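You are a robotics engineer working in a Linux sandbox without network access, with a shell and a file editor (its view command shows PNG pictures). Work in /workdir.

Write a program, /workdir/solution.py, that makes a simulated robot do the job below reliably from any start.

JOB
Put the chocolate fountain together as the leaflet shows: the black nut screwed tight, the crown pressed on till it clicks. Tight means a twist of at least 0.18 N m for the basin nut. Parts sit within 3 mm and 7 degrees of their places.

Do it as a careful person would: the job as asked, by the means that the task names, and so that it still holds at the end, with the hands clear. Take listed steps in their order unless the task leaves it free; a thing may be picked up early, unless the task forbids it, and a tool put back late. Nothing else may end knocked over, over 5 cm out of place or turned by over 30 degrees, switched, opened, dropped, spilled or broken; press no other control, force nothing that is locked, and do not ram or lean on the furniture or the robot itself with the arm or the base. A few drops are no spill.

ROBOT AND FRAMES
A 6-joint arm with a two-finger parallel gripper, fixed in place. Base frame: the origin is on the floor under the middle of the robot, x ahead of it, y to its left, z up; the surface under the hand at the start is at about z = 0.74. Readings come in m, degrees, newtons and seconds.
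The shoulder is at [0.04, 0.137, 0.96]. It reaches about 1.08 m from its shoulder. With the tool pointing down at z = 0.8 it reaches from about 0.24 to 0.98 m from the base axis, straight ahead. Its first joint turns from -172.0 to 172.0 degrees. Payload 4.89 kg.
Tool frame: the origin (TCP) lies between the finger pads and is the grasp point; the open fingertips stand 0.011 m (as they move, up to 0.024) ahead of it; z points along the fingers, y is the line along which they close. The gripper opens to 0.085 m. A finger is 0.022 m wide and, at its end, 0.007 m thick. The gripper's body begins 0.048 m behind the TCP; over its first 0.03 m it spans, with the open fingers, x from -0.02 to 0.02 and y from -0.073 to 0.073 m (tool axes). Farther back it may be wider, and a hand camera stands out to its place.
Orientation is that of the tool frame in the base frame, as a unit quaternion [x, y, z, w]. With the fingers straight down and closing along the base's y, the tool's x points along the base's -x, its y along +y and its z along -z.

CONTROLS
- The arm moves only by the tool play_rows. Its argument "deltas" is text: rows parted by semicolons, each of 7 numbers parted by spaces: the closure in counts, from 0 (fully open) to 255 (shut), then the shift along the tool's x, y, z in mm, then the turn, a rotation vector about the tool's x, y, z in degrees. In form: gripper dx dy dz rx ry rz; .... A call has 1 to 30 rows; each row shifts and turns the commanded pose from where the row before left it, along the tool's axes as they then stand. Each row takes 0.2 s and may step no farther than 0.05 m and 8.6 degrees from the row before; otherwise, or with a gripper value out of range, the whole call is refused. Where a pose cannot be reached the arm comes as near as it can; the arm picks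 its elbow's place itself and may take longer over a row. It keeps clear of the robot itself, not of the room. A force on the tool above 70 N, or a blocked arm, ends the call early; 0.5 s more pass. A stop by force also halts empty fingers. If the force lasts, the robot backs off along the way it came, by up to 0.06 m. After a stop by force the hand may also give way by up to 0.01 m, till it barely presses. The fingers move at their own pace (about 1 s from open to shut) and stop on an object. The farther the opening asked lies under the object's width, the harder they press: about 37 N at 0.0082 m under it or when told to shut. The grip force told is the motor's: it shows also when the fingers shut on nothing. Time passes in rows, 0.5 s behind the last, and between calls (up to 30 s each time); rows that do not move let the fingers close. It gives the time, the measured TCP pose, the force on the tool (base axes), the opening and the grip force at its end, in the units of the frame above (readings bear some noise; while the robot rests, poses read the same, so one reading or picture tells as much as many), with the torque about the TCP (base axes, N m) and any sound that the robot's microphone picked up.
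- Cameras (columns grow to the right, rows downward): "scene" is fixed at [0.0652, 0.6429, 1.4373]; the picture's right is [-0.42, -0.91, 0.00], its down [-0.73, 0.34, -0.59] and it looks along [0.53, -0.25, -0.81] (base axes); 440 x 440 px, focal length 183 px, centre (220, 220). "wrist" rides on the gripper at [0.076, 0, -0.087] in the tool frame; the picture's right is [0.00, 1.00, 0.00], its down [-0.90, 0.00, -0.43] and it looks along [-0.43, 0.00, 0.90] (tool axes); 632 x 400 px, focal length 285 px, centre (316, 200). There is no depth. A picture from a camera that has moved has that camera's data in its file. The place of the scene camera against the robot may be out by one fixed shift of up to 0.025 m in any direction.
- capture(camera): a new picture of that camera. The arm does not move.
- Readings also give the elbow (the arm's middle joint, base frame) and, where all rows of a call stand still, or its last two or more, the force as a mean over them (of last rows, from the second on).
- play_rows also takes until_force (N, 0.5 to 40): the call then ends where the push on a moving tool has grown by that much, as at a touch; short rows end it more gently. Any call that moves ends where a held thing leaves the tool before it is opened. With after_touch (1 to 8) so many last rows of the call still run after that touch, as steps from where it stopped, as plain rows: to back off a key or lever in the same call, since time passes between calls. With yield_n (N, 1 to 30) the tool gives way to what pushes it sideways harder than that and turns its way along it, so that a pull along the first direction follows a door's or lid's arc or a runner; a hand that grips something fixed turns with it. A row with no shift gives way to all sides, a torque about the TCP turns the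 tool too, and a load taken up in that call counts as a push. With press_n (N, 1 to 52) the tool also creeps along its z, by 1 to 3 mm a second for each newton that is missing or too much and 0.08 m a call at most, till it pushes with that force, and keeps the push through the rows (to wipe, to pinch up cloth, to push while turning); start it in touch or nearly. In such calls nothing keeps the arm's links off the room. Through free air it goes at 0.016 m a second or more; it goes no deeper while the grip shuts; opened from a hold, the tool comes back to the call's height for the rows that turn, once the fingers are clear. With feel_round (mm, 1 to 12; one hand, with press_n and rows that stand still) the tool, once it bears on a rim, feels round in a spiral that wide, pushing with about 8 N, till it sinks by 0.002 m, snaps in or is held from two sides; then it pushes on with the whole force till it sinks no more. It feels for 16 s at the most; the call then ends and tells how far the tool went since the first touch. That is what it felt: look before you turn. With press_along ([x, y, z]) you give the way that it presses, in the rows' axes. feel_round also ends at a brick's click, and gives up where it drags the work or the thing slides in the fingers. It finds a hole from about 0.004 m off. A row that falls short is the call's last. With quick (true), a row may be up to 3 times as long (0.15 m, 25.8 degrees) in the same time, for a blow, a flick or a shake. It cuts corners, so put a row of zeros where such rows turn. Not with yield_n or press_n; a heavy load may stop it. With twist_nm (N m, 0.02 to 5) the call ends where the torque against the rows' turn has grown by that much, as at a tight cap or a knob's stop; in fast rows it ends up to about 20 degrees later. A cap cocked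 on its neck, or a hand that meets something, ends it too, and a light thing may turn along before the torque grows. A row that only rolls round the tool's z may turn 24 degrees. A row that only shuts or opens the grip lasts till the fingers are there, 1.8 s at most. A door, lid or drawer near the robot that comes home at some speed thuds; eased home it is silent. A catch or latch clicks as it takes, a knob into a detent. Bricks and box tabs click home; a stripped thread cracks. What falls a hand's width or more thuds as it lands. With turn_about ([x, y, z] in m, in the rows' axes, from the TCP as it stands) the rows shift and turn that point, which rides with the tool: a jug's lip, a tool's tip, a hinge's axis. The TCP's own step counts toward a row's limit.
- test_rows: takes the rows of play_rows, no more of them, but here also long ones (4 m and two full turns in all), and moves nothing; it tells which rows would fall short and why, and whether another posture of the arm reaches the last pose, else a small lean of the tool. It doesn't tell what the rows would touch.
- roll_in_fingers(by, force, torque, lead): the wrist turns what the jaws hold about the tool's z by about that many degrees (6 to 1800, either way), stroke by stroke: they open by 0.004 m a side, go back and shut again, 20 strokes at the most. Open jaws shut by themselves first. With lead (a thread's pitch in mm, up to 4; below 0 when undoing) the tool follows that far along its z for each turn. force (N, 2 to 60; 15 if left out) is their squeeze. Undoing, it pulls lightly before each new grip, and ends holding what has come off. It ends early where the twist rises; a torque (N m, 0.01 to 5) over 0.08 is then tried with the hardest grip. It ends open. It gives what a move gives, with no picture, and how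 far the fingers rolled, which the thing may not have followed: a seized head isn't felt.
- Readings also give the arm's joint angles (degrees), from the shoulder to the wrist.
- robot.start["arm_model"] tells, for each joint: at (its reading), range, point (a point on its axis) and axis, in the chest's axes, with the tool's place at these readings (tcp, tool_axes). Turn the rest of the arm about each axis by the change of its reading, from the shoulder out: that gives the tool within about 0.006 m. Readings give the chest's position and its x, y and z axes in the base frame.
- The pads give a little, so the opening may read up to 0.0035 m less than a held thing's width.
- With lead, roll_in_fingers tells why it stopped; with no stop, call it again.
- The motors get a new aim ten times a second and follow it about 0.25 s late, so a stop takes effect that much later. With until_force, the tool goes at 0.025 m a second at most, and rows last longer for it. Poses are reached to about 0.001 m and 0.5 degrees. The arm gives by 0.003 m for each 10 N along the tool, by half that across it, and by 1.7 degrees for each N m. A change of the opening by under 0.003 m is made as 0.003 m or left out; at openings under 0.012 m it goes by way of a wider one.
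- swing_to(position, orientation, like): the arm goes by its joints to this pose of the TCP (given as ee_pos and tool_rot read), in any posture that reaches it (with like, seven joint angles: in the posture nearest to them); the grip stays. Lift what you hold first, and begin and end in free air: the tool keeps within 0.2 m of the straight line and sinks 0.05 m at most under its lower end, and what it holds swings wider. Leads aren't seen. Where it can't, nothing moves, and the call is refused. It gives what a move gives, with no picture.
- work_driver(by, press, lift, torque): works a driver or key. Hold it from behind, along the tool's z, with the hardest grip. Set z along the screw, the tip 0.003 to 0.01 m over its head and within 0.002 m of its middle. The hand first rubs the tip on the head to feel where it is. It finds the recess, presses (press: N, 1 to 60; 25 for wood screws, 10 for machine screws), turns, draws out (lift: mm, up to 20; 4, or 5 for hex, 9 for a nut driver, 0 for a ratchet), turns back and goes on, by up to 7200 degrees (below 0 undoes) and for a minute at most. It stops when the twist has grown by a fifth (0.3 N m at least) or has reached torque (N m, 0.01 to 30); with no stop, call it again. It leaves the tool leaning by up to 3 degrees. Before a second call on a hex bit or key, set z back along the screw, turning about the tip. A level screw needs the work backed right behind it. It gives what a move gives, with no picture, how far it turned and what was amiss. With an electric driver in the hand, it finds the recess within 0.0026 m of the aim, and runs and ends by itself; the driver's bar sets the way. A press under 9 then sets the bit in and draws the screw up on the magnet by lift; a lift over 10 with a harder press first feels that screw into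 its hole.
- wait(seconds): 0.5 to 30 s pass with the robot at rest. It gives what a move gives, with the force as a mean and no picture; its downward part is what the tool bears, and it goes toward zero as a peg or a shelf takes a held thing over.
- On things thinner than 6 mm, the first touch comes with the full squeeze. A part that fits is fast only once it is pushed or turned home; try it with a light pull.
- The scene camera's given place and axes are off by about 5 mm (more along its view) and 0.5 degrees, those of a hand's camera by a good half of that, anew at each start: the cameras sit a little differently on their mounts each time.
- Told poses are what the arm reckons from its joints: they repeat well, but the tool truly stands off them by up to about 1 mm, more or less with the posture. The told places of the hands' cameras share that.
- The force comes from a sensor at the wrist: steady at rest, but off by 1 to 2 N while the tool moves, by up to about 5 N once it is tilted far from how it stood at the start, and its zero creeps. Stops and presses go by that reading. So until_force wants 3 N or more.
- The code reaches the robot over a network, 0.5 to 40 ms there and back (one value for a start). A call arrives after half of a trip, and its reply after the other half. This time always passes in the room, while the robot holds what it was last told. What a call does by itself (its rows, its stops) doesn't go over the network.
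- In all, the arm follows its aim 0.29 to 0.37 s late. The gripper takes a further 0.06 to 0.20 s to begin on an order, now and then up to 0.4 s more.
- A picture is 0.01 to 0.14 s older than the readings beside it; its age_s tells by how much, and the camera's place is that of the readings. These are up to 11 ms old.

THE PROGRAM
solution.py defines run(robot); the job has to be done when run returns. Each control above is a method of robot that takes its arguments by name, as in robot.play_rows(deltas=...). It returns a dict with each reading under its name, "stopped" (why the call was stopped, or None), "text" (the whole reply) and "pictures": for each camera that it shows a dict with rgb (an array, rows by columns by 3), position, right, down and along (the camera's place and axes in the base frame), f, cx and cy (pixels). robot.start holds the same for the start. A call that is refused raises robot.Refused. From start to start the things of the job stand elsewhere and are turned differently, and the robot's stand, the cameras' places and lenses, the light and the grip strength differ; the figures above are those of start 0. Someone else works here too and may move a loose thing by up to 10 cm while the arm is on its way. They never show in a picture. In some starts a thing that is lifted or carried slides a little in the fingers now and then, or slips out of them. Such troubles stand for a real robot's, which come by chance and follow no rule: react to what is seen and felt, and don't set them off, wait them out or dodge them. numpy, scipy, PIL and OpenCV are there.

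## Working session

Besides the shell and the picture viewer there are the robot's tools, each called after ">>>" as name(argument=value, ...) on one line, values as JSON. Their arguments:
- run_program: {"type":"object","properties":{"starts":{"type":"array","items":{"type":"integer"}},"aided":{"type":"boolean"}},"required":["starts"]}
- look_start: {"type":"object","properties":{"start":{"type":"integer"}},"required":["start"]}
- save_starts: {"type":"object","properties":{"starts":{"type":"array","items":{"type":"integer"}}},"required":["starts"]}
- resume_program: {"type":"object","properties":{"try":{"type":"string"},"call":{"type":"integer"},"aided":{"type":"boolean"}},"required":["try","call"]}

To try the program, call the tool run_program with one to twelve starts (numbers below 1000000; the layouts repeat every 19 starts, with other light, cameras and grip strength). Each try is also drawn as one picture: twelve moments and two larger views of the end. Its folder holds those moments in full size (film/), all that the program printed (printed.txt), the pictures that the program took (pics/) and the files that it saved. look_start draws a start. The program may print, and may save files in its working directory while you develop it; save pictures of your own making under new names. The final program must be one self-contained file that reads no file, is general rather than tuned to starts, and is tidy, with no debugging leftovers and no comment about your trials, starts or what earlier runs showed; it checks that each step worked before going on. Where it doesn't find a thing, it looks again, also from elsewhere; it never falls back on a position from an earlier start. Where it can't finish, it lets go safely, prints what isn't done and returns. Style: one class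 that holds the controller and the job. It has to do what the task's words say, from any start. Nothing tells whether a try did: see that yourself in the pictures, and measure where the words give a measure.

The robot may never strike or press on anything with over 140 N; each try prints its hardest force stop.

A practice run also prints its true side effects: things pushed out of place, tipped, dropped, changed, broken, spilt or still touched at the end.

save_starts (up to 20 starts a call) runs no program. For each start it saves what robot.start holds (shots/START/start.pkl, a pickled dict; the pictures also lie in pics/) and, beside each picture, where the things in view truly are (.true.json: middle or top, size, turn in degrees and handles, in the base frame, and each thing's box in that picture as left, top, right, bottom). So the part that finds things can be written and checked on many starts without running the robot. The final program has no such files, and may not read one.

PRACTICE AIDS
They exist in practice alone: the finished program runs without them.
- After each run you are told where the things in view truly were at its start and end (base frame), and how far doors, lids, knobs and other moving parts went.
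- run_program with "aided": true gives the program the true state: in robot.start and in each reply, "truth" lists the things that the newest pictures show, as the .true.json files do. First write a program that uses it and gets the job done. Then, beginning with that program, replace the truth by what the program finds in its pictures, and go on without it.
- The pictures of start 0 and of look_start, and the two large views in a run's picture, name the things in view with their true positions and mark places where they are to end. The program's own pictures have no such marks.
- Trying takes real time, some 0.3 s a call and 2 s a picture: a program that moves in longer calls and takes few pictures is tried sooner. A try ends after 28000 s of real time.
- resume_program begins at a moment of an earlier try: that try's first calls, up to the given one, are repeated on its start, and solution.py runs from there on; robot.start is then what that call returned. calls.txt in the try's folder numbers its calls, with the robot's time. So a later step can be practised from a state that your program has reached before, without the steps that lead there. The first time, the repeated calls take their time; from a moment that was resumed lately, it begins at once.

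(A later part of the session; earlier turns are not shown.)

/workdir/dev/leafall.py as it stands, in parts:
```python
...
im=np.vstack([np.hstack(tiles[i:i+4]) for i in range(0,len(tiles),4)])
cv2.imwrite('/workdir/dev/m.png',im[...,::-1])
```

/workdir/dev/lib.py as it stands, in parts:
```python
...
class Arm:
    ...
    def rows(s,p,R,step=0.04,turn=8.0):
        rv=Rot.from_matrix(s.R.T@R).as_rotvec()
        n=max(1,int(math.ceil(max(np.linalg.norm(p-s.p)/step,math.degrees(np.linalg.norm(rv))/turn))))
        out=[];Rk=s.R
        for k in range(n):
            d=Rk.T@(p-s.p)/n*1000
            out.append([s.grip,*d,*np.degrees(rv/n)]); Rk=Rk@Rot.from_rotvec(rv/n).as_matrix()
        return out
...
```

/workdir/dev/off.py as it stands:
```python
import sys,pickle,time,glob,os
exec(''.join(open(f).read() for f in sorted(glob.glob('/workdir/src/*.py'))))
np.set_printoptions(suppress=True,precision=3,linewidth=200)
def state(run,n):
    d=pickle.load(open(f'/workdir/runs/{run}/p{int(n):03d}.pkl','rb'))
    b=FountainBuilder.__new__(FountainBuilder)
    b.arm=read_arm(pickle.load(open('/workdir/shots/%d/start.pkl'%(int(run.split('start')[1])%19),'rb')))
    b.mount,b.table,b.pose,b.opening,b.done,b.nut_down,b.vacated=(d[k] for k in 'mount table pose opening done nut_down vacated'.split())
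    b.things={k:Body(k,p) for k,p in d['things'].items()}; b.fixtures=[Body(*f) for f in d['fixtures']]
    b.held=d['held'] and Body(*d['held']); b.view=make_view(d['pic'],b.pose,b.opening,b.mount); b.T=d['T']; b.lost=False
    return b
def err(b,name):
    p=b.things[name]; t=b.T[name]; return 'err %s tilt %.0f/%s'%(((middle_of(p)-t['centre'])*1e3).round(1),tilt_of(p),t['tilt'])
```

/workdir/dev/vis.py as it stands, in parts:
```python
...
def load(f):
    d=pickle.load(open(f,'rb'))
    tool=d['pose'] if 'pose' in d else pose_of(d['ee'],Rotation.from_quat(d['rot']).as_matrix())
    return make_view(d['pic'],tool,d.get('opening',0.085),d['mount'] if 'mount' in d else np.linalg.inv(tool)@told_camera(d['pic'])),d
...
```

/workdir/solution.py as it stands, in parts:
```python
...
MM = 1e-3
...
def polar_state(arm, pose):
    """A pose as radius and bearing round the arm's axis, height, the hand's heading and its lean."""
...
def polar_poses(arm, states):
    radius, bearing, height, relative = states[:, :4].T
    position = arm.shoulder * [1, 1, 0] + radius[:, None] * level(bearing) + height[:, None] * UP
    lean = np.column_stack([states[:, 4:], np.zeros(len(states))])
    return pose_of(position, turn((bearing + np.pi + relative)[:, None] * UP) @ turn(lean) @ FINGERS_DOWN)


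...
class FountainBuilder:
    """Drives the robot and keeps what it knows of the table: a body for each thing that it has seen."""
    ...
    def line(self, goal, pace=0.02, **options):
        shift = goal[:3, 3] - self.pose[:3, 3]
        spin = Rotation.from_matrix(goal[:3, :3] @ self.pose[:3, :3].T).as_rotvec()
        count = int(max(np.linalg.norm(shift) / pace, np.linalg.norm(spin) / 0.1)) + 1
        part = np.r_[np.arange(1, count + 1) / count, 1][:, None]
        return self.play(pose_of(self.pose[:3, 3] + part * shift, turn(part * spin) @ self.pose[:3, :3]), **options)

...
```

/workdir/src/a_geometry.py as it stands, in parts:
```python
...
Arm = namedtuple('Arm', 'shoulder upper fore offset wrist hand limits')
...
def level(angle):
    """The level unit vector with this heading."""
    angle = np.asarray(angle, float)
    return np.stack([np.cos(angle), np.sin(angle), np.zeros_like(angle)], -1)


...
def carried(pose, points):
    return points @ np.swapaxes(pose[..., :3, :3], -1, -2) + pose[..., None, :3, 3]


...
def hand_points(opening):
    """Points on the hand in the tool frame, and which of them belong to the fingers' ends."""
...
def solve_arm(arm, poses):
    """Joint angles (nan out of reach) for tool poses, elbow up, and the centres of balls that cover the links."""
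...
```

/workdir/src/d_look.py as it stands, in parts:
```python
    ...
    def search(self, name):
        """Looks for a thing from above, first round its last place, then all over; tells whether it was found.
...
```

>>> resume_program(try="runs/029_start56", call=25)

```text
start 56: the program ran to its end; ended at 51 s after 9 calls; force stops 0; side effects: none; picture: runs/030_start56/film.png
truly, at the start (base frame, m): fountain base middle [0.307, 0.449, 0.788], turned 14.0 degrees; fountain basin middle [0.065, 0.559, 0.761], turned -101.0 degrees; fountain tower middle [0.041, 0.72, 0.819], turned 0.0 degrees; white auger middle [0.62, 0.673, 0.835], turned -118.0 degrees; large fountain tier middle [0.593, 0.451, 0.761], turned 119.0 degrees; medium fountain tier middle [0.488, 0.636, 0.758], turned -115.0 degrees; small fountain tier middle [0.266, 0.668, 0.756], turned -84.0 degrees; fountain crown middle [0.143, 0.731, 0.756], turned -96.0 degrees; pink box lid flap middle [-0.14, 0.39, 0.741], turned to 0.0 degrees (shut 90.0, open 0.0); pink box left lid wing middle [-0.239, 0.487, 0.741], turned to 0.0 degrees (shut 90.0, open 0.0); pink box lid middle [-0.242, 0.39, 0.741], turned to 0.0 degrees (shut 90.0, open 0.0); pink box right lid wing middle [-0.239, 0.293, 0.741], turned to 0.0 degrees (shut 90.0, open 0.0); pink box back wall middle [-0.349, 0.39, 0.741], turned to -0.0 degrees (shut 90.0, open 0.0); pink box left back ear middle [-0.35, 0.497, 0.741], turned to 0.0 degrees (shut 90.0, open 0.0); pink box right back ear middle [-0.35, 0.283, 0.741], turned to 0.0 degrees (shut 90.0, open 0.0); pink box middle [-0.462, 0.39, 0.741], turned -90.0 degrees
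truly, at the end (base frame, m): fountain base middle [0.307, 0.449, 0.788], turned 14.0 degrees; fountain basin middle [0.065, 0.559, 0.761], turned -101.0 degrees; fountain tower middle [0.041, 0.72, 0.819], turned 0.0 degrees; white auger middle [0.62, 0.673, 0.835], turned -118.0 degrees; large fountain tier middle [0.593, 0.451, 0.761], turned 119.0 degrees; medium fountain tier middle [0.488, 0.636, 0.758], turned -115.0 degrees; small fountain tier middle [0.266, 0.668, 0.756], turned -84.0 degrees; basin nut middle [0.442, 0.477, 0.746], turned -123.0 degrees; fountain crown middle [0.143, 0.731, 0.756], turned -96.0 degrees
truly, parts that move: pink box lid flap turns from 90 (shut) to 0 (open) degrees: 0 at the start, 0 to 0 on the way, 0 at the end; pink box left lid wing turns from 90 (shut) to 0 (open) degrees: 0 at the start, 0 to 0 on the way, 0 at the end; pink box lid turns from 90 (shut) to 0 (open) degrees: 0 at the start, 0 to 0 on the way, 0 at the end; pink box right lid wing turns from 90 (shut) to 0 (open) degrees: 0 at the start, 0 to 0 on the way, 0 at the end; pink box back wall turns from 90 (shut) to 0 (open) degrees: -0 at the start, -0 to -0 on the way, -0 at the end; pink box left back ear turns from 90 (shut) to 0 (open) degrees: 0 at the start, 0 to 0 on the way, 0 at the end; pink box right back ear turns from 90 (shut) to 0 (open) degrees: 0 at the start, 0 to 0 on the way, 0 at the end
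.0]]}
0 0 0 10 0 0 0 TEST every row is in reach
0 0 0 -10 0 0 0 TEST would fall short: row 1 (row 1: the arm would meet the robot's body; short by 0.01 m and 0.0 degrees; no clear posture reaches the last pose from here; it does with the tool turned by [-5.0, 13.0, 6.0] degrees about the base axes)
0 10 0 0 0 0 0 TEST every row is in reach
0 -10 0 0 0 0 0 TEST would fall short: row 1 (row 1: the arm would meet the robot's body; short by 0.01 m and 0.0 degrees; no clear posture reaches the last pose from here; it does with the tool turned by [-5.0, 13.0, 6.0] degrees about the base axes)
0 0 10 0 0 0 0 TEST would fall short: row 1 (row 1: the arm would meet the robot's body; short by 0.01 m and 0.0 degrees; no clear posture reaches the last pose from here; it does with the tool turned by [-5.0, 13.0, 6.0] degrees about the base axes)
0 0 0 0 0 5 0 TEST would fall short: row 1 (row 1: the arm would meet the robot's body; short by 0.0 m and 5.0 degrees; no clear posture reaches the last pose from here; it does with the tool turned by [-5.0, 13.0, 5.0] degrees about the base axes)
0 0 0 0 0 -5 0 TEST every row is in reach
clock: 49.9
ee_pos: [0.2582, 0.3642, 0.9849]
tool_rot: [-0.494, 0.817, 0.155, 0.253]
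force: [-2.9, 0.7, -1.6]
ft_torque: [0.01, -0.38, -0.24]
finger_gap: 0.0853
gripper_force: 0.0
joint angles: [32.0, -23.6, 0.0, 147.0, 154.1, 73.3, -25.7]
elbow: [-0.088, -0.0839, 1.3491]
joints allow a turn about the tool's z of: [200.0, -150.0]
chest position: [-0.0001, 0.0001, 0.9601]
chest axes: [[1.0, 0.0, 0.0], [0.0, 1.0, 0.0], [0.0, 0.0, 1.0]]
{'stopped': None, 'clock': 49.9, 'ee_pos': [0.2582, 0.3642, 0.9849], 'tool_rot': [-0.494, 0.817, 0.155, 0.253], 'force': [-2.9, 0.7, -1.6], 'ft_torque': [0.01, -0.38, -0.24], 'finger_gap': 0.0853, 'gripper_force': 0.0, 'joint angles': [32.0, -23.6, 0.0, 147.0, 154.1, 73.3, -25.7], 'elbow': [-0.088, -0.0839, 1.3491], "joints allow a turn about the tool's z of": [200.0, -150.0], 'chest position': [-0.0001, 0.0001, 0.9601], 'chest axes': [[1.0, 0.0, 0.0], [0.0, 1.0, 0.0], [0.0, 0.0, 1.0]]}
clock: 51.2
ee_pos: [0.2512, 0.3497, 1.0075]
tool_rot: [-0.494, 0.817, 0.155, 0.253]
force: [-2.2, 0.7, -1.4]
ft_torque: [0.0, -0.27, -0.2]
finger_gap: 0.0853
gripper_force: 0.0
joint angles: [29.9, -30.4, 0.0, 146.1, 145.8, 72.1, -27.6]
elbow: [-0.13, -0.101, 1.3261]
joints allow a turn about the tool's z of: [200.0, -140.0]
chest position: [-0.0001, 0.0001, 0.9601]
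chest axes: [[1.0, 0.0, 0.0], [0.0, 1.0, 0.0], [0.0, 0.0, 1.0]]
```

```bash
cd /workdir; cat src/*.py > solution.py; cat >> solution.py <<'E'

import pickle
def run(robot):
    b=FountainBuilder(robot); rng=np.random.default_rng(1); out=[]
    s0=polar_state(b.arm,b.pose)
    home=polar_poses(b.arm,np.array([[0.6,s0[1],1.1,0,0,0]]))[0]
    b.line(home); s0=polar_state(b.arm,b.pose)
    for i in range(700):
        lean=rng.uniform(0,1.3)*(rng.random()<0.8); a=rng.uniform(0,6.28)
        mid=np.array([0.6,s0[1]+rng.uniform(-.6,.6),rng.uniform(0.76,1.25),rng.uniform(-2.2,2.2),lean*np.cos(a),lean*np.sin(a)])
        end=mid.copy(); end[0]=0.15
        st=np.r_[np.linspace(s0,mid,7)[1:],np.linspace(mid,end,25)[1:]]
        poses=polar_poses(b.arm,st); rows=[]
        for p,q in zip([b.pose,*poses],poses):
            step=np.linalg.inv(p)@q
            rows.append('0 '+' '.join('%.3f'%x for x in [*step[:3,3]/MM,*Rotation.from_matrix(step[:3,:3]).as_rotvec(degrees=True)]))
        try: r=robot.test_rows(deltas='; '.join(rows))
        except robot.Refused as e: print(e); continue
        out.append((poses,r['text']))
    print({k:v for k,v in r.items()})
    pickle.dump((tuple(b.arm),out),open('probe.pkl','wb'))
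E
```

```text
(no output)
```

>>> run_program(starts=[56,0], aided=true)

```text
start 56: the program ran to its end; ended at 26 s after 701 calls; force stops 0; side effects: none; picture: runs/031_start56/film.png
truly, at the start (base frame, m): fountain base middle [0.307, 0.449, 0.788], turned 14.0 degrees; fountain basin middle [0.065, 0.559, 0.761], turned -101.0 degrees; fountain tower middle [0.041, 0.72, 0.819], turned 0.0 degrees; white auger middle [0.62, 0.673, 0.835], turned -118.0 degrees; large fountain tier middle [0.593, 0.451, 0.761], turned 119.0 degrees; medium fountain tier middle [0.488, 0.636, 0.758], turned -115.0 degrees; small fountain tier middle [0.266, 0.668, 0.756], turned -84.0 degrees; fountain crown middle [0.143, 0.731, 0.756], turned -96.0 degrees; pink box lid flap middle [-0.14, 0.39, 0.741], turned to 0.0 degrees (shut 90.0, open 0.0); pink box left lid wing middle [-0.239, 0.487, 0.741], turned to 0.0 degrees (shut 90.0, open 0.0); pink box lid middle [-0.242, 0.39, 0.741], turned to 0.0 degrees (shut 90.0, open 0.0); pink box right lid wing middle [-0.239, 0.293, 0.741], turned to 0.0 degrees (shut 90.0, open 0.0); pink box back wall middle [-0.349, 0.39, 0.741], turned to -0.0 degrees (shut 90.0, open 0.0); pink box left back ear middle [-0.35, 0.497, 0.741], turned to 0.0 degrees (shut 90.0, open 0.0); pink box right back ear middle [-0.35, 0.283, 0.741], turned to 0.0 degrees (shut 90.0, open 0.0); pink box middle [-0.462, 0.39, 0.741], turned -90.0 degrees
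truly, at the end (base frame, m): fountain base middle [0.307, 0.449, 0.788], turned 14.0 degrees; fountain basin middle [0.065, 0.559, 0.761], turned -101.0 degrees; fountain tower middle [0.041, 0.72, 0.819], turned 0.0 degrees; white auger middle [0.62, 0.673, 0.835], turned -118.0 degrees; large fountain tier middle [0.593, 0.451, 0.761], turned 119.0 degrees; medium fountain tier middle [0.488, 0.636, 0.758], turned -115.0 degrees; small fountain tier middle [0.266, 0.668, 0.756], turned -84.0 degrees; fountain crown middle [0.143, 0.731, 0.756], turned -96.0 degrees; pink box left lid wing middle [-0.239, 0.487, 0.741], turned to 0.0 degrees (shut 90.0, open 0.0); pink box lid flap middle [-0.14, 0.39, 0.741], turned to 0.0 degrees (shut 90.0, open 0.0); pink box lid middle [-0.242, 0.39, 0.741], turned to 0.0 degrees (shut 90.0, open 0.0); pink box left back ear middle [-0.35, 0.497, 0.741], turned to 0.0 degrees (shut 90.0, open 0.0); box leaflet middle [-0.46, 0.709, 0.873], turned 0.0 degrees; pink box back wall middle [-0.349, 0.39, 0.741], turned to -0.0 degrees (shut 90.0, open 0.0)
truly, parts that move: pink box lid flap turns from 90 (shut) to 0 (open) degrees: 0 at the start, 0 to 0 on the way, 0 at the end; pink box left lid wing turns from 90 (shut) to 0 (open) degrees: 0 at the start, 0 to 0 on the way, 0 at the end; pink box lid turns from 90 (shut) to 0 (open) degrees: 0 at the start, 0 to 0 on the way, 0 at the end; pink box right lid wing turns from 90 (shut) to 0 (open) degrees: 0 at the start, 0 to 0 on the way, 0 at the end; pink box back wall turns from 90 (shut) to 0 (open) degrees: -0 at the start, -0 to -0 on the way, -0 at the end; pink box left back ear turns from 90 (shut) to 0 (open) degrees: 0 at the start, 0 to 0 on the way, 0 at the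 end; pink box right back ear turns from 90 (shut) to 0 (open) degrees: 0 at the start, 0 to 0 on the way, 0 at the end
m and 0.0 degrees; no clear posture reaches the last pose from here; it does with the tool turned by [-27.0, 0.0, 13.0] degrees about the base axes)", 'truth': [{'name': 'fountain base', 'centre': [0.307, 0.449, 0.788], 'size': [0.14, 0.146, 0.097], 'yaw': 14.0, 'tilt': 0, 'foot_top_z': [0.74, 0.837]}, {'name': 'fountain basin', 'centre': [0.065, 0.559, 0.761], 'size': [0.168, 0.164, 0.043], 'yaw': -101.0, 'tilt': 0, 'foot_top_z': [0.74, 0.783]}, {'name': 'fountain tower', 'centre': [0.041, 0.72, 0.819], 'size': [0.049, 0.049, 0.158], 'yaw': 0.0, 'tilt': 0, 'foot_top_z': [0.74, 0.898]}, {'name': 'white auger', 'centre': [0.62, 0.673, 0.835], 'size': [0.023, 0.023, 0.178], 'yaw': -118.0, 'tilt': 0, 'foot_top_z': [0.746, 0.924]}, {'name': 'large fountain tier', 'centre': [0.593, 0.451, 0.761], 'size': [0.128, 0.128, 0.042], 'yaw': 119.0, 'tilt': 0, 'foot_top_z': [0.74, 0.782]}, {'name': 'medium fountain tier', 'centre': [0.488, 0.636, 0.758], 'size': [0.1, 0.1, 0.037], 'yaw': -115.0, 'tilt': 0, 'foot_top_z': [0.74, 0.777]}, {'name': 'small fountain tier', 'centre': [0.266, 0.668, 0.756], 'size': [0.076, 0.076, 0.033], 'yaw': -84.0, 'tilt': 0, 'foot_top_z': [0.74, 0.773]}, {'name': 'fountain crown', 'centre': [0.143, 0.731, 0.756], 'size': [0.056, 0.056, 0.032], 'yaw': -96.0, 'tilt': 0, 'foot_top_z': [0.74, 0.772]}, {'name': 'pink box left lid wing', 'centre': [-0.239, 0.487, 0.741], 'handles': [[-0.227, 0.502, 0.741]], 'moves': 'turns', 'axis': [1.0, 0.0, 0.0], 'pivot': [-0.242, 0.467, 0.741], 'now': 0.0, 'shut_open': [90.0, 0.0]}, {'name': 'pink box lid flap', 'centre': [-0.14, 0.39, 0.741], 'handles': [[-0.126, 0.39, 0.741]], 'moves': 'turns', 'axis': [0.0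, -1.0, 0.0], 'pivot': [-0.161, 0.39, 0.741], 'now': 0.0, 'shut_open': [90.0, 0.0]}, {'name': 'pink box lid', 'centre': [-0.242, 0.39, 0.741], 'moves': 'turns', 'axis': [0.0, -1.0, 0.0], 'pivot': [-0.324, 0.39, 0.741], 'now': 0.0, 'shut_open': [90.0, 0.0]}, {'name': 'pink box left back ear', 'centre': [-0.35, 0.497, 0.741], 'handles': [[-0.328, 0.487, 0.741]], 'moves': 'turns', 'axis': [0.0, -1.0, 0.0], 'pivot': [-0.378, 0.498, 0.741], 'now': 0.0, 'shut_open': [90.0, 0.0]}, {'name': 'box leaflet', 'centre': [-0.46, 0.709, 0.873], 'size': [0.42, 0.193, 0.265], 'yaw': 0.0, 'tilt': 0, 'foot_top_z': [0.74, 1.005]}, {'name': 'pink box back wall', 'centre': [-0.349, 0.39, 0.741], 'moves': 'turns', 'axis': [0.0, -1.0, 0.0], 'pivot': [-0.375, 0.39, 0.741], 'now': -0.0, 'shut_open': [90.0, 0.0]}], 'pictures': {}}

start 0: the program ran to its end; ended at 11 s after 701 calls; force stops 0; side effects: none; picture: runs/031_start0/film.png
truly, at the start (base frame, m): fountain base middle [0.492, 0.537, 0.788], turned -12.0 degrees; fountain basin middle [0.223, 0.529, 0.761], turned -45.0 degrees; fountain tower middle [0.386, 0.692, 0.819], turned 11.0 degrees; white auger middle [0.809, 0.721, 0.835], turned -95.0 degrees; large fountain tier middle [0.766, 0.495, 0.761], turned 36.0 degrees; medium fountain tier middle [0.689, 0.673, 0.758], turned -81.0 degrees; small fountain tier middle [0.542, 0.691, 0.756], turned 176.0 degrees; basin nut middle [0.813, 0.632, 0.746], turned -145.0 degrees; fountain crown middle [0.182, 0.787, 0.756], turned -41.0 degrees
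truly, at the end (base frame, m): fountain base middle [0.492, 0.537, 0.788], turned -12.0 degrees; fountain basin middle [0.223, 0.529, 0.761], turned -45.0 degrees; fountain tower middle [0.386, 0.692, 0.819], turned 11.0 degrees; white auger middle [0.809, 0.721, 0.835], turned -95.0 degrees; large fountain tier middle [0.766, 0.495, 0.761], turned 36.0 degrees; medium fountain tier middle [0.689, 0.673, 0.758], turned -81.0 degrees; small fountain tier middle [0.542, 0.691, 0.756], turned 176.0 degrees; basin nut middle [0.813, 0.632, 0.746], turned -145.0 degrees; fountain crown middle [0.182, 0.787, 0.756], turned -41.0 degrees
{'stopped': None, 'text': 'would fall short: row 24, 25, 26, 27, 28, 29, 30 (row 24: joint 6 at its end (1 is at the shoulder); short by 0.017 m and 0.0 degrees; no clear posture reaches the last pose from here; it does with the tool turned by [-1.0, 27.0, 13.0] degrees about the base axes)', 'would fall short': 'row 24, 25, 26, 27, 28, 29, 30 (row 24: joint 6 at its end (1 is at the shoulder); short by 0.017 m and 0.0 degrees; no clear posture reaches the last pose from here; it does with the tool turned by [-1.0, 27.0, 13.0] degrees about the base axes)', 'truth': [{'name': 'fountain base', 'centre': [0.492, 0.537, 0.788], 'size': [0.14, 0.146, 0.097], 'yaw': -12.0, 'tilt': 0, 'foot_top_z': [0.74, 0.837]}, {'name': 'fountain basin', 'centre': [0.223, 0.529, 0.761], 'size': [0.168, 0.164, 0.043], 'yaw': -45.0, 'tilt': 0, 'foot_top_z': [0.74, 0.783]}, {'name': 'fountain tower', 'centre': [0.386, 0.692, 0.819], 'size': [0.049, 0.049, 0.158], 'yaw': 11.0, 'tilt': 0, 'foot_top_z': [0.74, 0.898]}, {'name': 'white auger', 'centre': [0.809, 0.721, 0.835], 'size': [0.023, 0.023, 0.178], 'yaw': -95.0, 'tilt': 0, 'foot_top_z': [0.746, 0.924]}, {'name':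 'large fountain tier', 'centre': [0.766, 0.495, 0.761], 'size': [0.128, 0.128, 0.042], 'yaw': 36.0, 'tilt': 0, 'foot_top_z': [0.74, 0.782]}, {'name': 'medium fountain tier', 'centre': [0.689, 0.673, 0.758], 'size': [0.1, 0.1, 0.037], 'yaw': -81.0, 'tilt': 0, 'foot_top_z': [0.74, 0.777]}, {'name': 'small fountain tier', 'centre': [0.542, 0.691, 0.756], 'size': [0.076, 0.076, 0.033], 'yaw': 176.0, 'tilt': 0, 'foot_top_z': [0.74, 0.773]}, {'name': 'basin nut', 'centre': [0.813, 0.632, 0.746], 'size': [0.034, 0.034, 0.013], 'yaw': -145.0, 'tilt': 0, 'foot_top_z': [0.74, 0.753]}, {'name': 'fountain crown', 'centre': [0.182, 0.787, 0.756], 'size': [0.056, 0.056, 0.032], 'yaw': -41.0, 'tilt': 0, 'foot_top_z': [0.74, 0.772]}], 'pictures': {}}
```

```bash
cd /workdir; cat > dev/t31.py <<'E'
exec(open('/workdir/dev/off.py').read())
import re,collections
import matplotlib; matplotlib.use('Agg')
E
python -c "import matplotlib" ; cat > dev/t31.py <<'E'
exec(open('/workdir/dev/off.py').read())
import re,collections
for run in ('031_start56','031_start0'):
    arm,out=pickle.load(open(f'/workdir/runs/{run}/probe.pkl','rb')); arm=Arm(*arm); print(arm.shoulder)
    C=collections.Counter(); rec=collections.defaultdict(list)
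    for poses,text in out:
        m=re.search(r'\(row (\d+): ([^;]*);',text)
        if not m: C['ok']+=1; continue
        k=int(m[1])-1; why=m[2]
        j,balls=solve_arm(arm,poses[:k+1])
        ok=np.all((j>arm.limits[:,0])&(j<arm.limits[:,1]),axis=-1)
        hand=carried(poses[:k+1],hand_points(0.085)[0]); col=np.linalg.norm((hand-arm.shoulder)[...,:2],axis=-1).min(-1)-0.22
        inmodel=ok.all() and col.min()>0
        C[why,inmodel]+=1
        if inmodel: rec[why].append((np.degrees(j[k]),balls[k]-arm.shoulder,col[k]))
    for k,v in C.items(): print(k,v)
    for why,v in rec.items():
        print(why)
        for j,b,c in sorted(v,key=lambda x:x[0][2])[::max(1,len(v)//25)]:
            w=b[9:]; r=np.hypot(w[:,0],w[:,1]); i=r.argmin()
            print('  ',j.round(0),'min r %.3f at ball %d z %.3f  hand %.3f'%(r[i],i+9,w[i,2],c))
E
python dev/t31.py
```

```text
[0.06 0.   0.96]
("the arm would meet the robot's body", np.True_) 473
ok 36
("the arm would meet the robot's body", np.False_) 177
('joint 6 at its end (1 is at the shoulder)', np.False_) 6
('joint 3 at its end (1 is at the shoulder)', np.False_) 7
('joint 4 at its end (1 is at the shoulder)', np.False_) 1
the arm would meet the robot's body
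   [126.  51.  17.  21. 115. -28.] min r 0.692 at ball 9 z 0.417  hand 0.341
   [131.  21.  64.  73. 101.  35.] min r 0.545 at ball 9 z 0.430  hand 0.316
   [128.  13.  77.  89.  90. -27.] min r 0.485 at ball 9 z 0.420  hand 0.275
   [118.  -1.  83.  75.  77.  68.] min r 0.383 at ball 9 z 0.475  hand 0.194
   [119.  -0.  88.  87.  90.  13.] min r 0.388 at ball 9 z 0.445  hand 0.186
   [ 92. -11.  89.  56.  71.  79.] min r 0.303 at ball 9 z 0.496  hand 0.085
   [  80.  -15.   93.   77.   90. -126.] min r 0.270 at ball 9 z 0.497  hand 0.097
   [124.   5.  96.  61. 127. -67.] min r 0.423 at ball 9 z 0.348  hand 0.106
   [128.  17.  99. 120.  99.  96.] min r 0.474 at ball 9 z 0.236  hand 0.300
   [107.  -4. 101.  94.  90. -37.] min r 0.362 at ball 9 z 0.377  hand 0.150
   [ 69. -19. 103.  78.  79. -31.] min r 0.255 at ball 9 z 0.441  hand 0.052
   [128.  26. 105. 131.  90.   1.] min r 0.485 at ball 9 z 0.125  hand 0.275
   [ 52. -19. 108. 119.  66.  67.] min r 0.254 at ball 9 z 0.407  hand 0.172
   [113.  -2. 110. 114.  84. -28.] min r 0.355 at ball 9 z 0.304  hand 0.169
   [  92.  -10.  113.  122.   84. -126.] min r 0.309 at ball 9 z 0.332  hand 0.184
   [135.  52. 115. 227. 143.  73.] min r 0.420 at ball 9 z -0.119  hand 0.269
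   [ 120.    0.  118.  118.   90. -106.] min r 0.349 at ball 9 z 0.240  hand 0.174
   [122.   2. 120. 129.  94. -96.] min r 0.347 at ball 9 z 0.214  hand 0.184
   [ 97.  -9. 122. 158.  28. 111.] min r 0.292 at ball 9 z 0.267  hand 0.222
   [  80.  -13.  124.  111.   90. -144.] min r 0.270 at ball 9 z 0.272  hand 0.102
   [ 81. -13. 127. 116.  90.  31.] min r 0.263 at ball 9 z 0.253  hand 0.094
   [ 70. -18. 131. 113.  90. -77.] min r 0.230 at ball 9 z 0.250  hand 0.065
   [ 80. -13. 134. 167.  60.  51.] min r 0.239 at ball 9 z 0.210  hand 0.167
   [ 80. -15. 138. 146.  58.  46.] min r 0.218 at ball 9 z 0.195  hand 0.132
   [  70.  -16.  142.  126.   85. -138.] min r 0.198 at ball 9 z 0.178  hand 0.038
   [  77.  -16.  145.  129.   90. -126.] min r 0.189 at ball 9 z 0.161  hand 0.022
   [ 72. -16. 151. 142. 105.  97.] min r 0.161 at ball 9 z 0.134  hand 0.001
[0.06 0.   0.96]
("the arm would meet the robot's body", np.False_) 307
ok 277
('joint 6 at its end (1 is at the shoulder)', np.False_) 37
("the arm can't take that pose from this posture", np.False_) 36
("the arm would meet the robot's body", np.True_) 31
('joint 3 at its end (1 is at the shoulder)', np.False_) 10
('joint 4 at its end (1 is at the shoulder)', np.False_) 2
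the arm would meet the robot's body
   [  4.  17.  91. 107. 152.  41.] min r 0.498 at ball 9 z 0.280  hand 0.283
   [  43.   32.   98.  116.  150. -106.] min r 0.526 at ball 9 z 0.111  hand 0.307
   [ 55. -16. 100.  96. 120. 100.] min r 0.270 at ball 9 z 0.452  hand 0.105
   [ 59. -18. 104.  98. 131. -84.] min r 0.256 at ball 9 z 0.436  hand 0.085
   [ 41. -19. 104.  70. 103.  36.] min r 0.252 at ball 9 z 0.438  hand 0.026
   [ 58.  20. 105. 139. 151.  82.] min r 0.469 at ball 9 z 0.174  hand 0.290
   [ 44. -20. 106. 101. 132. -30.] min r 0.249 at ball 9 z 0.427  hand 0.051
   [ 40. -20. 106.  82. 105.  64.] min r 0.244 at ball 9 z 0.427  hand 0.046
   [  6.  45. 109. 167. 152.  87.] min r 0.471 at ball 9 z -0.051  hand 0.290
   [  54.   49.  110.  177.  150. -118.] min r 0.463 at ball 9 z -0.090  hand 0.287
   [ 41. -19. 112. 115.  97.  -5.] min r 0.255 at ball 9 z 0.379  hand 0.098
   [  33.  -25.  113.   88.   90. -107.] min r 0.210 at ball 9 z 0.401  hand 0.041
   [ 13.  41. 113. 188. 154.  57.] min r 0.451 at ball 9 z -0.027  hand 0.280
   [  48.   26.  113.  189.  152. -129.] min r 0.443 at ball 9 z 0.089  hand 0.272
   [ 34. -24. 113.  94. 113. 114.] min r 0.216 at ball 9 z 0.395  hand 0.045
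   [ 37. -21. 114.  92. 109.  84.] min r 0.237 at ball 9 z 0.374  hand 0.045
   [ 33. -24. 115.  90.  93.  11.] min r 0.221 at ball 9 z 0.381  hand 0.025
   [ 40. -21. 116.  90. 116. -57.] min r 0.239 at ball 9 z 0.361  hand 0.033
   [ 36. -22. 117. 130.  90.  32.] min r 0.229 at ball 9 z 0.362  hand 0.122
   [ 39. -21. 124. 146.  88. -60.] min r 0.229 at ball 9 z 0.306  hand 0.118
   [ 34. -24. 126. 102.  90.  11.] min r 0.210 at ball 9 z 0.308  hand 0.022
   [ 36. -21. 126. 133.  87.  -9.] min r 0.224 at ball 9 z 0.294  hand 0.088
   [ 37. -24. 131. 112. 121.  81.] min r 0.203 at ball 9 z 0.270  hand 0.023
   [ 35. -23. 133. 124.  96.  32.] min r 0.201 at ball 9 z 0.260  hand 0.062
   [ 43. -22. 137. 127. 126.  86.] min r 0.198 at ball 9 z 0.228  hand 0.030
   [ 58.  62. 139. 255. 144.  18.] min r 0.234 at ball 9 z -0.167  hand 0.078
   [  1.  67. 146. 257. 143.  20.] min r 0.177 at ball 9 z -0.161  hand 0.019
   [ 51.  54. 147. 257. 147.  78.] min r 0.204 at ball 9 z -0.115  hand 0.046
   [  34.  -26.  148.  160.  108. -100.] min r 0.147 at ball 9 z 0.178  hand 0.042
   [ 50. -19. 150. 151. 127.  84.] min r 0.159 at ball 9 z 0.146  hand 0.003
   [ 30.  58. 151. 247. 133.  83.] min r 0.168 at ball 9 z -0.117  hand 0.027Traceback (most recent call last):
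  File "<string>", line 1, in <module>
    import matplotlib
ModuleNotFoundError: No module named 'matplotlib'
```

```bash
cd /workdir; cat > dev/t32.py <<'E'
exec(open('/workdir/dev/off.py').read())
import re,collections
im=np.full((700,1400,3),255,np.uint8)
for c,run in enumerate(('031_start56','031_start0')):
    arm,out=pickle.load(open(f'/workdir/runs/{run}/probe.pkl','rb')); arm=Arm(*arm)
    def px(j): return (int(700*c+(np.degrees(j[0])+60)*3.3),int(500-np.degrees(j[1])*6))
    for a in range(-60,150,30):
        cv2.line(im,(int(700*c+(a+60)*3.3),0),(int(700*c+(a+60)*3.3),700),(220,220,220)); cv2.putText(im,str(a),(int(700*c+(a+60)*3.3),15),0,.4,(0,0,0))
    for a in range(-30,80,10):
        cv2.line(im,(0,500-a*6),(1400,500-a*6),(220,220,220)); cv2.putText(im,str(a),(0,500-a*6),0,.4,(0,0,0))
    bad=[]
    for poses,text in out:
        m=re.search(r'\(row (\d+): ([^;]*);',text)
        k=int(m[1])-1 if m else 30
        j,_=solve_arm(arm,poses)
        for x in j[:k]:
            if np.isfinite(x).all(): cv2.circle(im,px(x),1,(0,160,0),-1)
        if m and 'body' in m[2] and np.isfinite(j[k]).all(): bad.append(j[k])
    for x in bad: cv2.circle(im,px(x),2,(0,0,255),-1)
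cv2.imwrite('/workdir/dev/m.png',im)
E
python dev/t32.py; python - <<'E'
import pickle
for s in range(19):
    d=pickle.load(open(f'/workdir/shots/{s}/start.pkl','rb'))
    print(s,d['joint angles'],d['chest position'],d['arm_model']['point'][0],[round(x,2) for x in d['pictures']['scene']['position']])
print(d['arm_model'])
E
```

```text
0 [8.1, 2.0, 0.0, 93.2, 95.2, 90.0, 8.1] [-0.0001, 0.0001, 0.9599] [0.06, 0.0, 0.0] [np.float64(0.07), np.float64(0.64), np.float64(1.44)]
1 [17.7, -5.6, 0.0, 112.5, 106.8, 90.1, 17.7] [0.0, -0.0001, 0.9598] [0.06, 0.0, 0.0] [np.float64(0.41), np.float64(-0.48), np.float64(1.44)]
2 [1.8, 0.8, 0.0, 104.3, 105.1, 89.9, 1.8] [-0.0, 0.0, 0.9598] [0.06, 0.0, 0.0] [np.float64(0.4), np.float64(0.49), np.float64(1.43)]
3 [71.0, -0.1, 0.0, 108.6, 108.6, 90.0, 71.0] [-0.0, -0.0, 0.9601] [0.06, 0.0, 0.0] [np.float64(0.23), np.float64(0.5), np.float64(1.43)]
4 [14.2, -9.8, 0.0, 104.5, 94.8, 90.0, 14.2] [0.0, -0.0001, 0.9599] [0.06, 0.0, 0.0] [np.float64(0.23), np.float64(0.64), np.float64(1.44)]
5 [101.1, 1.7, 0.0, 95.4, 97.1, 90.0, 101.1] [0.0, 0.0, 0.96] [0.06, 0.0, 0.0] [np.float64(0.39), np.float64(0.5), np.float64(1.43)]
6 [90.1, 5.2, 0.0, 92.0, 97.1, 90.1, 90.1] [0.0001, 0.0001, 0.9601] [0.06, 0.0, 0.0] [np.float64(0.05), np.float64(0.5), np.float64(1.43)]
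7 [69.0, 4.5, 0.0, 90.5, 95.0, 90.0, 69.0] [-0.0001, -0.0001, 0.9601] [0.06, 0.0, 0.0] [np.float64(0.22), np.float64(0.65), np.float64(1.43)]
8 [33.5, -16.0, 0.0, 109.0, 92.9, 89.9, 33.4] [-0.0, 0.0001, 0.9599] [0.06, 0.0, 0.0] [np.float64(0.4), np.float64(0.5), np.float64(1.43)]
9 [52.7, 10.8, 0.0, 96.9, 107.8, 90.0, 52.8] [0.0002, 0.0, 0.9602] [0.06, 0.0, 0.0] [np.float64(0.41), np.float64(-0.48), np.float64(1.29)]
10 [88.4, 8.9, 0.0, 88.9, 97.9, 90.0, 88.4] [0.0, 0.0001, 0.9598] [0.06, 0.0, 0.0] [np.float64(0.4), np.float64(-0.62), np.float64(1.45)]
11 [40.4, -13.7, 0.0, 117.2, 103.3, 89.9, 40.4] [-0.0, 0.0001, 0.9601] [0.06, 0.0, 0.0] [np.float64(0.06), np.float64(0.64), np.float64(1.28)]
12 [63.4, 4.3, 0.0, 93.2, 97.5, 90.0, 63.4] [-0.0002, -0.0, 0.9601] [0.06, 0.0, 0.0] [np.float64(0.4), np.float64(0.5), np.float64(1.43)]
13 [63.5, 7.4, 0.0, 88.7, 96.0, 90.0, 63.5] [-0.0, -0.0, 0.96] [0.06, 0.0, 0.0] [np.float64(0.39), np.float64(0.65), np.float64(1.43)]
14 [30.8, 4.8, 0.0, 101.0, 105.8, 90.0, 30.8] [-0.0001, 0.0, 0.96] [0.06, 0.0, 0.0] [np.float64(0.22), np.float64(0.64), np.float64(1.43)]
15 [58.4, 6.7, 0.0, 97.1, 103.8, 90.0, 58.4] [-0.0001, -0.0002, 0.96] [0.06, 0.0, 0.0] [np.float64(0.4), np.float64(-0.48), np.float64(1.44)]
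16 [42.4, 5.7, 0.0, 93.9, 99.6, 90.0, 42.4] [-0.0001, -0.0, 0.9599] [0.06, 0.0, 0.0] [np.float64(0.06), np.float64(0.51), np.float64(1.28)]
17 [56.8, -8.6, 0.0, 117.2, 108.5, 90.0, 56.8] [-0.0001, -0.0, 0.9601] [0.06, 0.0, 0.0] [np.float64(0.4), np.float64(0.65), np.float64(1.43)]
18 [22.4, -10.5, 0.0, 104.2, 93.6, 90.0, 22.4] [0.0, -0.0, 0.9601] [0.06, 0.0, 0.0] [np.float64(0.06), np.float64(0.64), np.float64(1.44)]
{'at': [22.41, -10.55, 0.0, 104.2, 93.6, 89.98, 22.43], 'range': [[-170.0, 170.0], [-95.0, 112.0], [0.0, 0.0], [2.0, 164.0], [-66.0, 273.0], [-170.0, 170.0], [-175.0, 175.0]], 'point': [[0.06, 0.0, 0.0], [0.0074, 0.1276, 0.0], [0.0074, 0.1276, 0.0], [-0.0146, -0.0232, 0.4178], [0.3471, 0.1259, 0.3929], [0.2986, 0.2434, 0.3929], [0.391, 0.2815, 0.2928]], 'axis': [[0.0, 0.0, 1.0], [-0.3812, 0.9245, 0.0], [0.0, 0.0, 0.0], [-0.3812, 0.9245, 0.0], [0.3812, -0.9245, 0.0], [-0.9245, -0.3812, 0.0008], [-0.0008, 0.0, -1.0]], 'slides': [False, False, False, False, False, False, False], 'tcp': [0.3909, 0.2815, 0.1508], 'tool_axes': [[-1.0, 0.0003, 0.0008], [0.0003, 1.0, 0.0], [-0.0008, 0.0, -1.0]]}
```

View /workdir/dev/m.png

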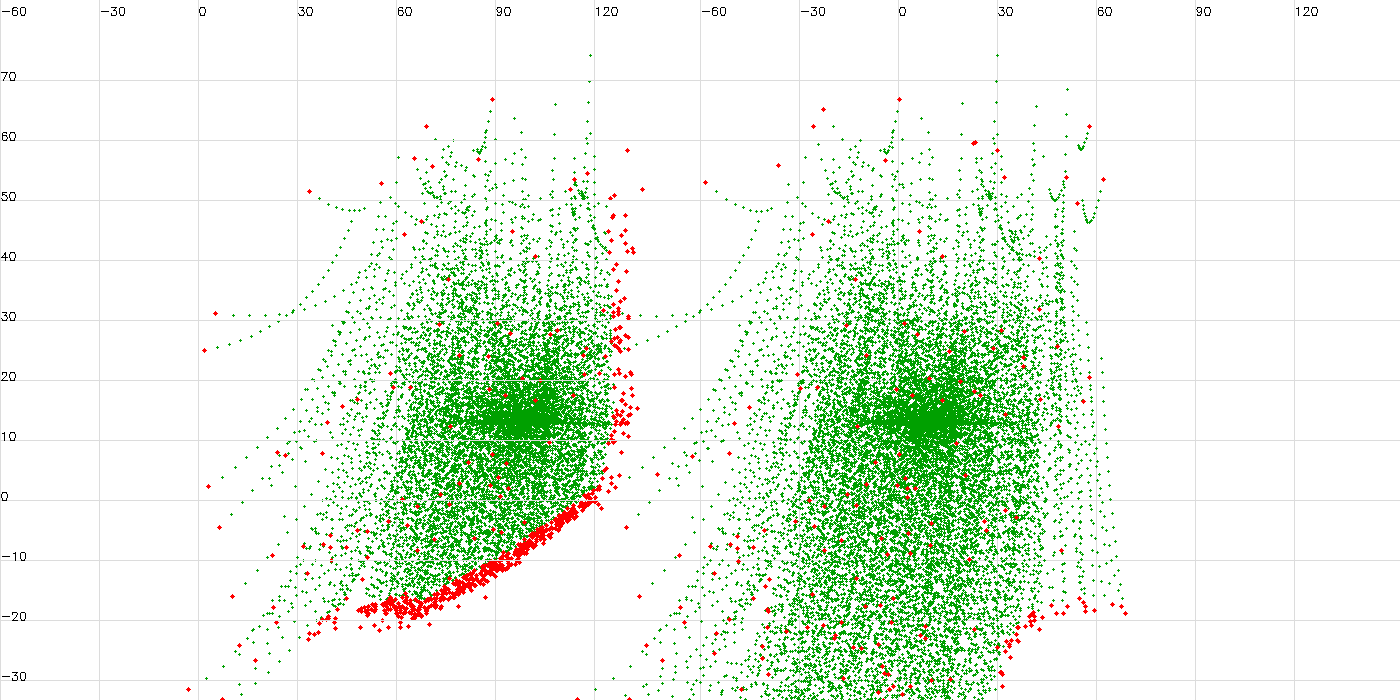

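```bash
cd /workdir; cat > dev/t33.py <<'E'
exec(open('/workdir/dev/off.py').read())
import re,collections
G=[];B=[]
for run in ('031_start56','031_start0'):
    arm,out=pickle.load(open(f'/workdir/runs/{run}/probe.pkl','rb')); arm=Arm(*arm)
    for poses,text in out:
        m=re.search(r'\(row (\d+): ([^;]*);',text)
        k=int(m[1])-1 if m else 30
        j,_=solve_arm(arm,poses); G+=list(j[:k])
        if m and 'body' in m[2] and k>0: B.append((j[k-1],j[k],poses[k]))
G=np.array(G); G=G[np.isfinite(G).all(1)]
def dist(j,p):
    out,left=level(j[:,0])[:,:2],level(j[:,0]+np.pi/2)[:,:2]
    a=p[2]*left; s=arm.upper*np.sin(j[:,1])[:,None]
    t=np.linspace(0,1,12)[:,None,None]
    return np.linalg.norm(a+t*s*out-p[:2],axis=-1).min(0)
Bj=np.array([b[1] for b in B]); ok=np.isfinite(Bj).all(1); Bj=Bj[ok]; Bp=np.array([b[2] for b in B])[ok]
def f(p):
    dg=dist(G[::3],p); r=np.percentile(dg,0.02); return -np.mean(1/(1+np.exp((dist(Bj,p)-r)/0.002)))
best=min((optimize.minimize(f,[x,y,0.137],method='Nelder-Mead') for x in (-.25,-.2) for y in (-.2,-.12)),key=lambda r:r.fun)
p=best.x; print(p,best.fun,'good min',dist(G,p).min())
p=optimize.minimize(lambda q:f(np.r_[q,0.137]),p[:2],method='Nelder-Mead').x; p=np.r_[p,.137]; r=dist(G,p).min(); print(p,f(p),r)
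rest=dist(Bj,p)>r+0.008
print(rest.sum(),len(Bj))
j=Bj[rest]; poses=Bp[rest]
okl=np.all((j>arm.limits[:,0])&(j<arm.limits[:,1]),axis=-1)
hand=carried(poses,hand_points(0.085)[0]); col=np.linalg.norm((hand-arm.shoulder)[...,:2],axis=-1).min(-1)-0.22
for x,c in zip(j[okl&(col>0)],col[okl&(col>0)]): print(np.degrees(x).round(0),c.round(3))
Gd=np.degrees(G)
for lo in range(135,170,3):
    s=(Gd[:,4]>lo)&(Gd[:,4]<lo+3); print(lo,s.sum(),np.sort(Gd[s,3].round(0))[::max(1,s.sum()//12)])
E
python dev/t33.py
```

```text
[-0.284 -0.57   0.138] -0.32203782814255566 good min 0.5153784768113319
[-0.283 -0.589  0.137] -0.32203081441270837 0.5337523069181823
581 980
[  61.  -17.  114.   94.   90. -110.] 0.082
[117.  -1. 123. 123. 134. -60.] 0.134
[109.  -4. 104. 106.  84.  -1.] 0.17
[104.  -5. 131. 130. 117.   1.] 0.068
[ 39. -20. 115.  48.  40. -19.] 0.037
[113.  -3. 131. 123. 100.  79.] 0.085
[ 109.   -4.  111.  143.   72. -102.] 0.265
[104.  -5. 109.  82.  49. -69.] 0.137
[110.  -3. 117. 120. 101. 105.] 0.17
[110.  -3. 106. 132.  70.  31.] 0.24
[118.  -1.  83.  75.  77.  68.] 0.194
[114.  -2. 124. 122.  96.  90.] 0.135
[116.  -2. 105. 119. 117.  87.] 0.213
[102.  -6. 128. 122.  90.  53.] 0.115
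[113.  -2. 134. 120.  77.  54.] 0.082
[  42.  -18.  125.   68.   45. -156.] 0.058
[120.  -0.  95.  95.  90.  60.] 0.209
[111.  -3.  92.  71.  63.  18.] 0.169
[  49.  -18.  101.   80.   68. -126.] 0.104
[ 114.   -2.  122.  120.   90. -108.] 0.155
[ 114.   53.  143.  253.  103. -101.] 0.135
[112.  -2. 113.  74.  81.  78.] 0.066
[110.  -3.  88.  85.  90.  72.] 0.193
[  53.  -17.  104.  106.   54. -108.] 0.175
[114.  -2. 138. 194.  78. -16.] 0.166
[116.  -1. 105.  88.  67. -52.] 0.151
[ 33. -23. 132.  94.  59.  28.] 0.045
[112.  -3. 100.  97.  90. -96.] 0.191
[119.  -0.  99.  91.  92. -35.] 0.16
[116.  -0. 116. 116.  90. -84.] 0.172
[  58.  -18.   97.   63.   70. -149.] 0.06
[115.  -2. 103. 107.  80.   4.] 0.187
[ 57. -18.  92.  70.  91. -57.] 0.048
[  39.  -19.  116.   81.   57. -154.] 0.085
[117.  -1. 139. 183. 133. -41.] 0.084
[ 110.   -3.  111.   66.  101. -134.] 0.018
[ 52. -19. 108. 119.  66.  67.] 0.172
[118.  -1. 111. 112. 131. -80.] 0.17
[110.  -3.  87.  84.  90.  83.] 0.191
[ 57. -17.  99.  52.  71. -39.] 0.016
[ 113.   -2.  133.  153.   90. -111.] 0.165
[ 52. -18. 128. 103.  64. -80.] 0.077
[ 56. -17. 145. 152.  56.  96.] 0.116
[ 118.    0.  137.  137.   90. -141.] 0.1
[  63.  -18.  127.   71.   44. -154.] 0.057
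[ 57. -17. 134. 120.  83. -46.] 0.042
[102.  -6. 117. 157.  57.  51.] 0.235
[ 65. -18. 113. 110.  44.  55.] 0.172
[112.  -3. 132. 108.  75. -49.] 0.049
[ 113.   52.  148.  254.  118. -135.] 0.094
[104.  -5. 135. 106.  71.  48.] 0.047
[103.  -6. 100.  94.  90.  88.] 0.172
[ 120.    0.  118.  118.   90. -106.] 0.174
[116.  -1. 109. 139.  80. -23.] 0.233
[114.  -1. 142. 203. 100.  57.] 0.169
[ 60. -18.  94.  39.  62. -84.] 0.009
[119.  -0.  88.  87.  90.  13.] 0.186
[109.  -4. 143. 139.  90. -19.] 0.034
[ 111.   -2.  120.  113.  131. -108.] 0.118
[118.   0. 134. 152.  76. -36.] 0.134
[107.  -4. 101.  94.  90. -37.] 0.15
[117.   1.  95. 121.  97.  29.] 0.255
[111.  -2. 123. 133. 149. -23.] 0.109
[ 119.   -0.   94.   94.   90. -133.] 0.211
[ 57. -19. 149. 182.  32.  95.] 0.12
[101.  -6. 116.  89.  93.   8.] 0.076
[ 59. -17. 125. 108.  90. -23.] 0.053
[117.  -1. 140. 140.  90. -44.] 0.052
[118.  54. 147. 239. 133.  82.] 0.064
[108.  -3. 127. 130. 115. -46.] 0.108
[109.  -3. 105. 130. 104. -32.] 0.204
[113.  -2. 110. 114.  84. -28.] 0.169
[118.   1. 118. 176. 107. -82.] 0.232
[ 109.   -3.  113.  110.   90. -137.] 0.175
[ 61. -19. 147. 157.  94.  17.] 0.045
[111.  -3.  88.  85.  90.  44.] 0.193
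[ 58. -17. 101.  89.  76. -53.] 0.094
[ 58. -17. 148. 137.  74.  11.] 0.026
[114.  -1. 121. 120.  90.  63.] 0.153
[ 41. -20. 125. 101.  65. -40.] 0.052
[116.  -1.  91.  90.  90.  34.] 0.205
[111.  -2. 104. 102.  90.  49.] 0.192
[104.  -5.  85.  80.  90.  12.] 0.148
[ 63. -17. 122. 103.  86. -79.] 0.084
[112.  -1.  77.  75.  90.  33.] 0.186
[104.  -5. 135. 146.  59.  21.] 0.135
[120.   2.  88.  81.  76. -36.] 0.186
[106.  -5. 119.  82. 144.  69.] 0.06
[  59.  -17.  135.  113.   76. -110.] 0.057
[ 89.  67. 146. 257. 143.  20.] 0.019
[110.  -3.  90.  73.  90.  42.] 0.148
[113.  -3.  84.  82.  90.  58.] 0.19
[111.  -3.  77.  47.  73.  -5.] 0.101
[113.  -2. 100.  94.  95. -86.] 0.175
[ 65. -17. 106.  97.  97. -78.] 0.111
[118.   1.  75.  76.  90.  90.] 0.209
[114.  -1. 133. 130.  81. -70.] 0.108
[ 120.    1.  146.  183.   99. -137.] 0.118
[ 66. -17.  95.  71.  91. -65.] 0.064
[114.  -1. 142. 134.  89.  15.] 0.037
[113.  -2.  81.  79.  90.  21.] 0.173
[108.  -3.  95.  48.  76.  74.] 0.068
[  63.  -18.  146.  157.   96. -127.] 0.066
[ 95.  45. 109. 167. 152.  87.] 0.29
[ 66. -17. 123. 104.  88.  19.] 0.066
[  60.  -19.  117.   98.   90. -111.] 0.081
[ 69.  62. 147. 265.  41.  28.] 0.111
[ 61. -18. 147. 160.  83.  55.] 0.081
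[ 56. -18. 136. 126.  89.  89.] 0.069
[ 62. -17.  89.  72.  90. -67.] 0.072
[ 122.    2.   73.   73.   86. -131.] 0.211
[ 122.    4.   92.   65.  106. -122.] 0.127
[  58.  -16.  114.   97.   90. -130.] 0.097
[ 116.   -1.   78.   57.  101. -128.] 0.119
[ 58. -17.  88.  64.  95.  95.] 0.049
[111.  -2. 126. 124.  90.  28.] 0.127
[122.   2. 120. 129.  94. -96.] 0.184
[ 93.  17.  91. 107. 152.  41.] 0.283
[ 91.  29. 124. 116. 155.  25.] 0.11
[ 51. -18. 138. 154.  53. -16.] 0.112
[ 54. -18. 112. 120.  40. -12.] 0.15
[101.  -6.  86.  61.  96. -43.] 0.095
[120.  -0. 123.  77. 130.   7.] 0.008
[ 62. -16. 113.  97.  90.  89.] 0.097
[ 63. -17. 104.  81.  97.  21.] 0.06
[119.   0.  94.  95.  99. -29.] 0.183
[102.  41. 113. 188. 154.  57.] 0.28
[101.  -6.  89.  52. 115. -97.] 0.049
[121.   2. 111. 106.  91.  49.] 0.177
[ 57. -19. 117.  98.  90. -86.] 0.079
[113.  -2. 121. 103.  84. -30.] 0.093
[ 60. -17. 105.  88.  90. -10.] 0.069
[ 58. -17. 118.  72.  30. -45.] 0.091
[103.  -5.  90.  79. 104. -19.] 0.124
[  61.  -18.  130.  112.   90. -120.] 0.06
[ 109.   -4.   89.   74.   62. -148.] 0.189
[ 35. -22. 117.  70.  68.  53.] 0.023
[103.  -5. 111.  88.  96.  98.] 0.096
[  48.   26.  113.  189.  152. -129.] 0.272
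[ 43. -22. 137. 127. 126.  86.] 0.03
[ 35. -23. 133. 124.  96.  32.] 0.062
[  33.  -25.  113.   88.   90. -107.] 0.041
[ 55. -16. 100.  96. 120. 100.] 0.105
[ 41. -19. 112. 115.  97.  -5.] 0.098
[ 36. -22. 117. 130.  90.  32.] 0.122
[ 50. -19. 150. 151. 127.  84.] 0.003
[ 40. -20. 106.  82. 105.  64.] 0.046
[ 34. -24. 113.  94. 113. 114.] 0.045
[  43.   32.   98.  116.  150. -106.] 0.307
[ 36. -21. 126. 133.  87.  -9.] 0.088
[ 51.  54. 147. 257. 147.  78.] 0.046
[ 39. -21. 124. 146.  88. -60.] 0.118
[ 37. -21. 114.  92. 109.  84.] 0.045
[ 30.  58. 151. 247. 133.  83.] 0.027
[ 58.  62. 139. 255. 144.  18.] 0.078
[  34.  -26.  148.  160.  108. -100.] 0.042
[  1.  67. 146. 257. 143.  20.] 0.019
[ 33. -24. 115.  90.  93.  11.] 0.025
[ 37. -24. 131. 112. 121.  81.] 0.023
[ 58.  20. 105. 139. 151.  82.] 0.29
[ 40. -21. 116.  90. 116. -57.] 0.033
[ 41. -19. 104.  70. 103.  36.] 0.026
[ 59. -18. 104.  98. 131. -84.] 0.085
[  6.  45. 109. 167. 152.  87.] 0.29
[  4.  17.  91. 107. 152.  41.] 0.283
[ 34. -24. 126. 102.  90.  11.] 0.022
[  2.  29. 124. 116. 155.  25.] 0.11
[  54.   49.  110.  177.  150. -118.] 0.287
[ 13.  41. 113. 188. 154.  57.] 0.28
[ 44. -20. 106. 101. 132. -30.] 0.051
135 167 [ 27.  34.  48.  58.  60.  72.  73.  77.  78. 117. 140. 143. 144.]
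138 123 [ 17.  42.  46.  49.  64.  69.  73.  77.  94. 122. 139. 226. 239.]
141 167 [ 35.  44.  70.  81. 102. 110. 114. 115. 174. 181. 184. 226. 244.]
144 154 [ 35.  65.  71.  77.  83.  84. 102. 105. 106. 113. 167. 168. 169.]
147 123 [ 28.  76.  96. 100. 119. 133. 135. 154. 159. 163. 165. 167. 168.]
150 7 [ 93.  94.  95.  96.  96. 121. 122.]
153 51 [ 88. 114. 115. 123. 124. 171. 174. 177. 179. 181. 183. 185. 186.]
156 52 [ 93. 108. 110. 111. 118. 125. 126. 126. 127. 129. 131. 131. 132.]
159 24 [122. 123. 123. 124. 125. 125. 126. 126. 126. 127. 127. 127.]
162 2 [121. 121.]
165 0 []
168 0 []
```

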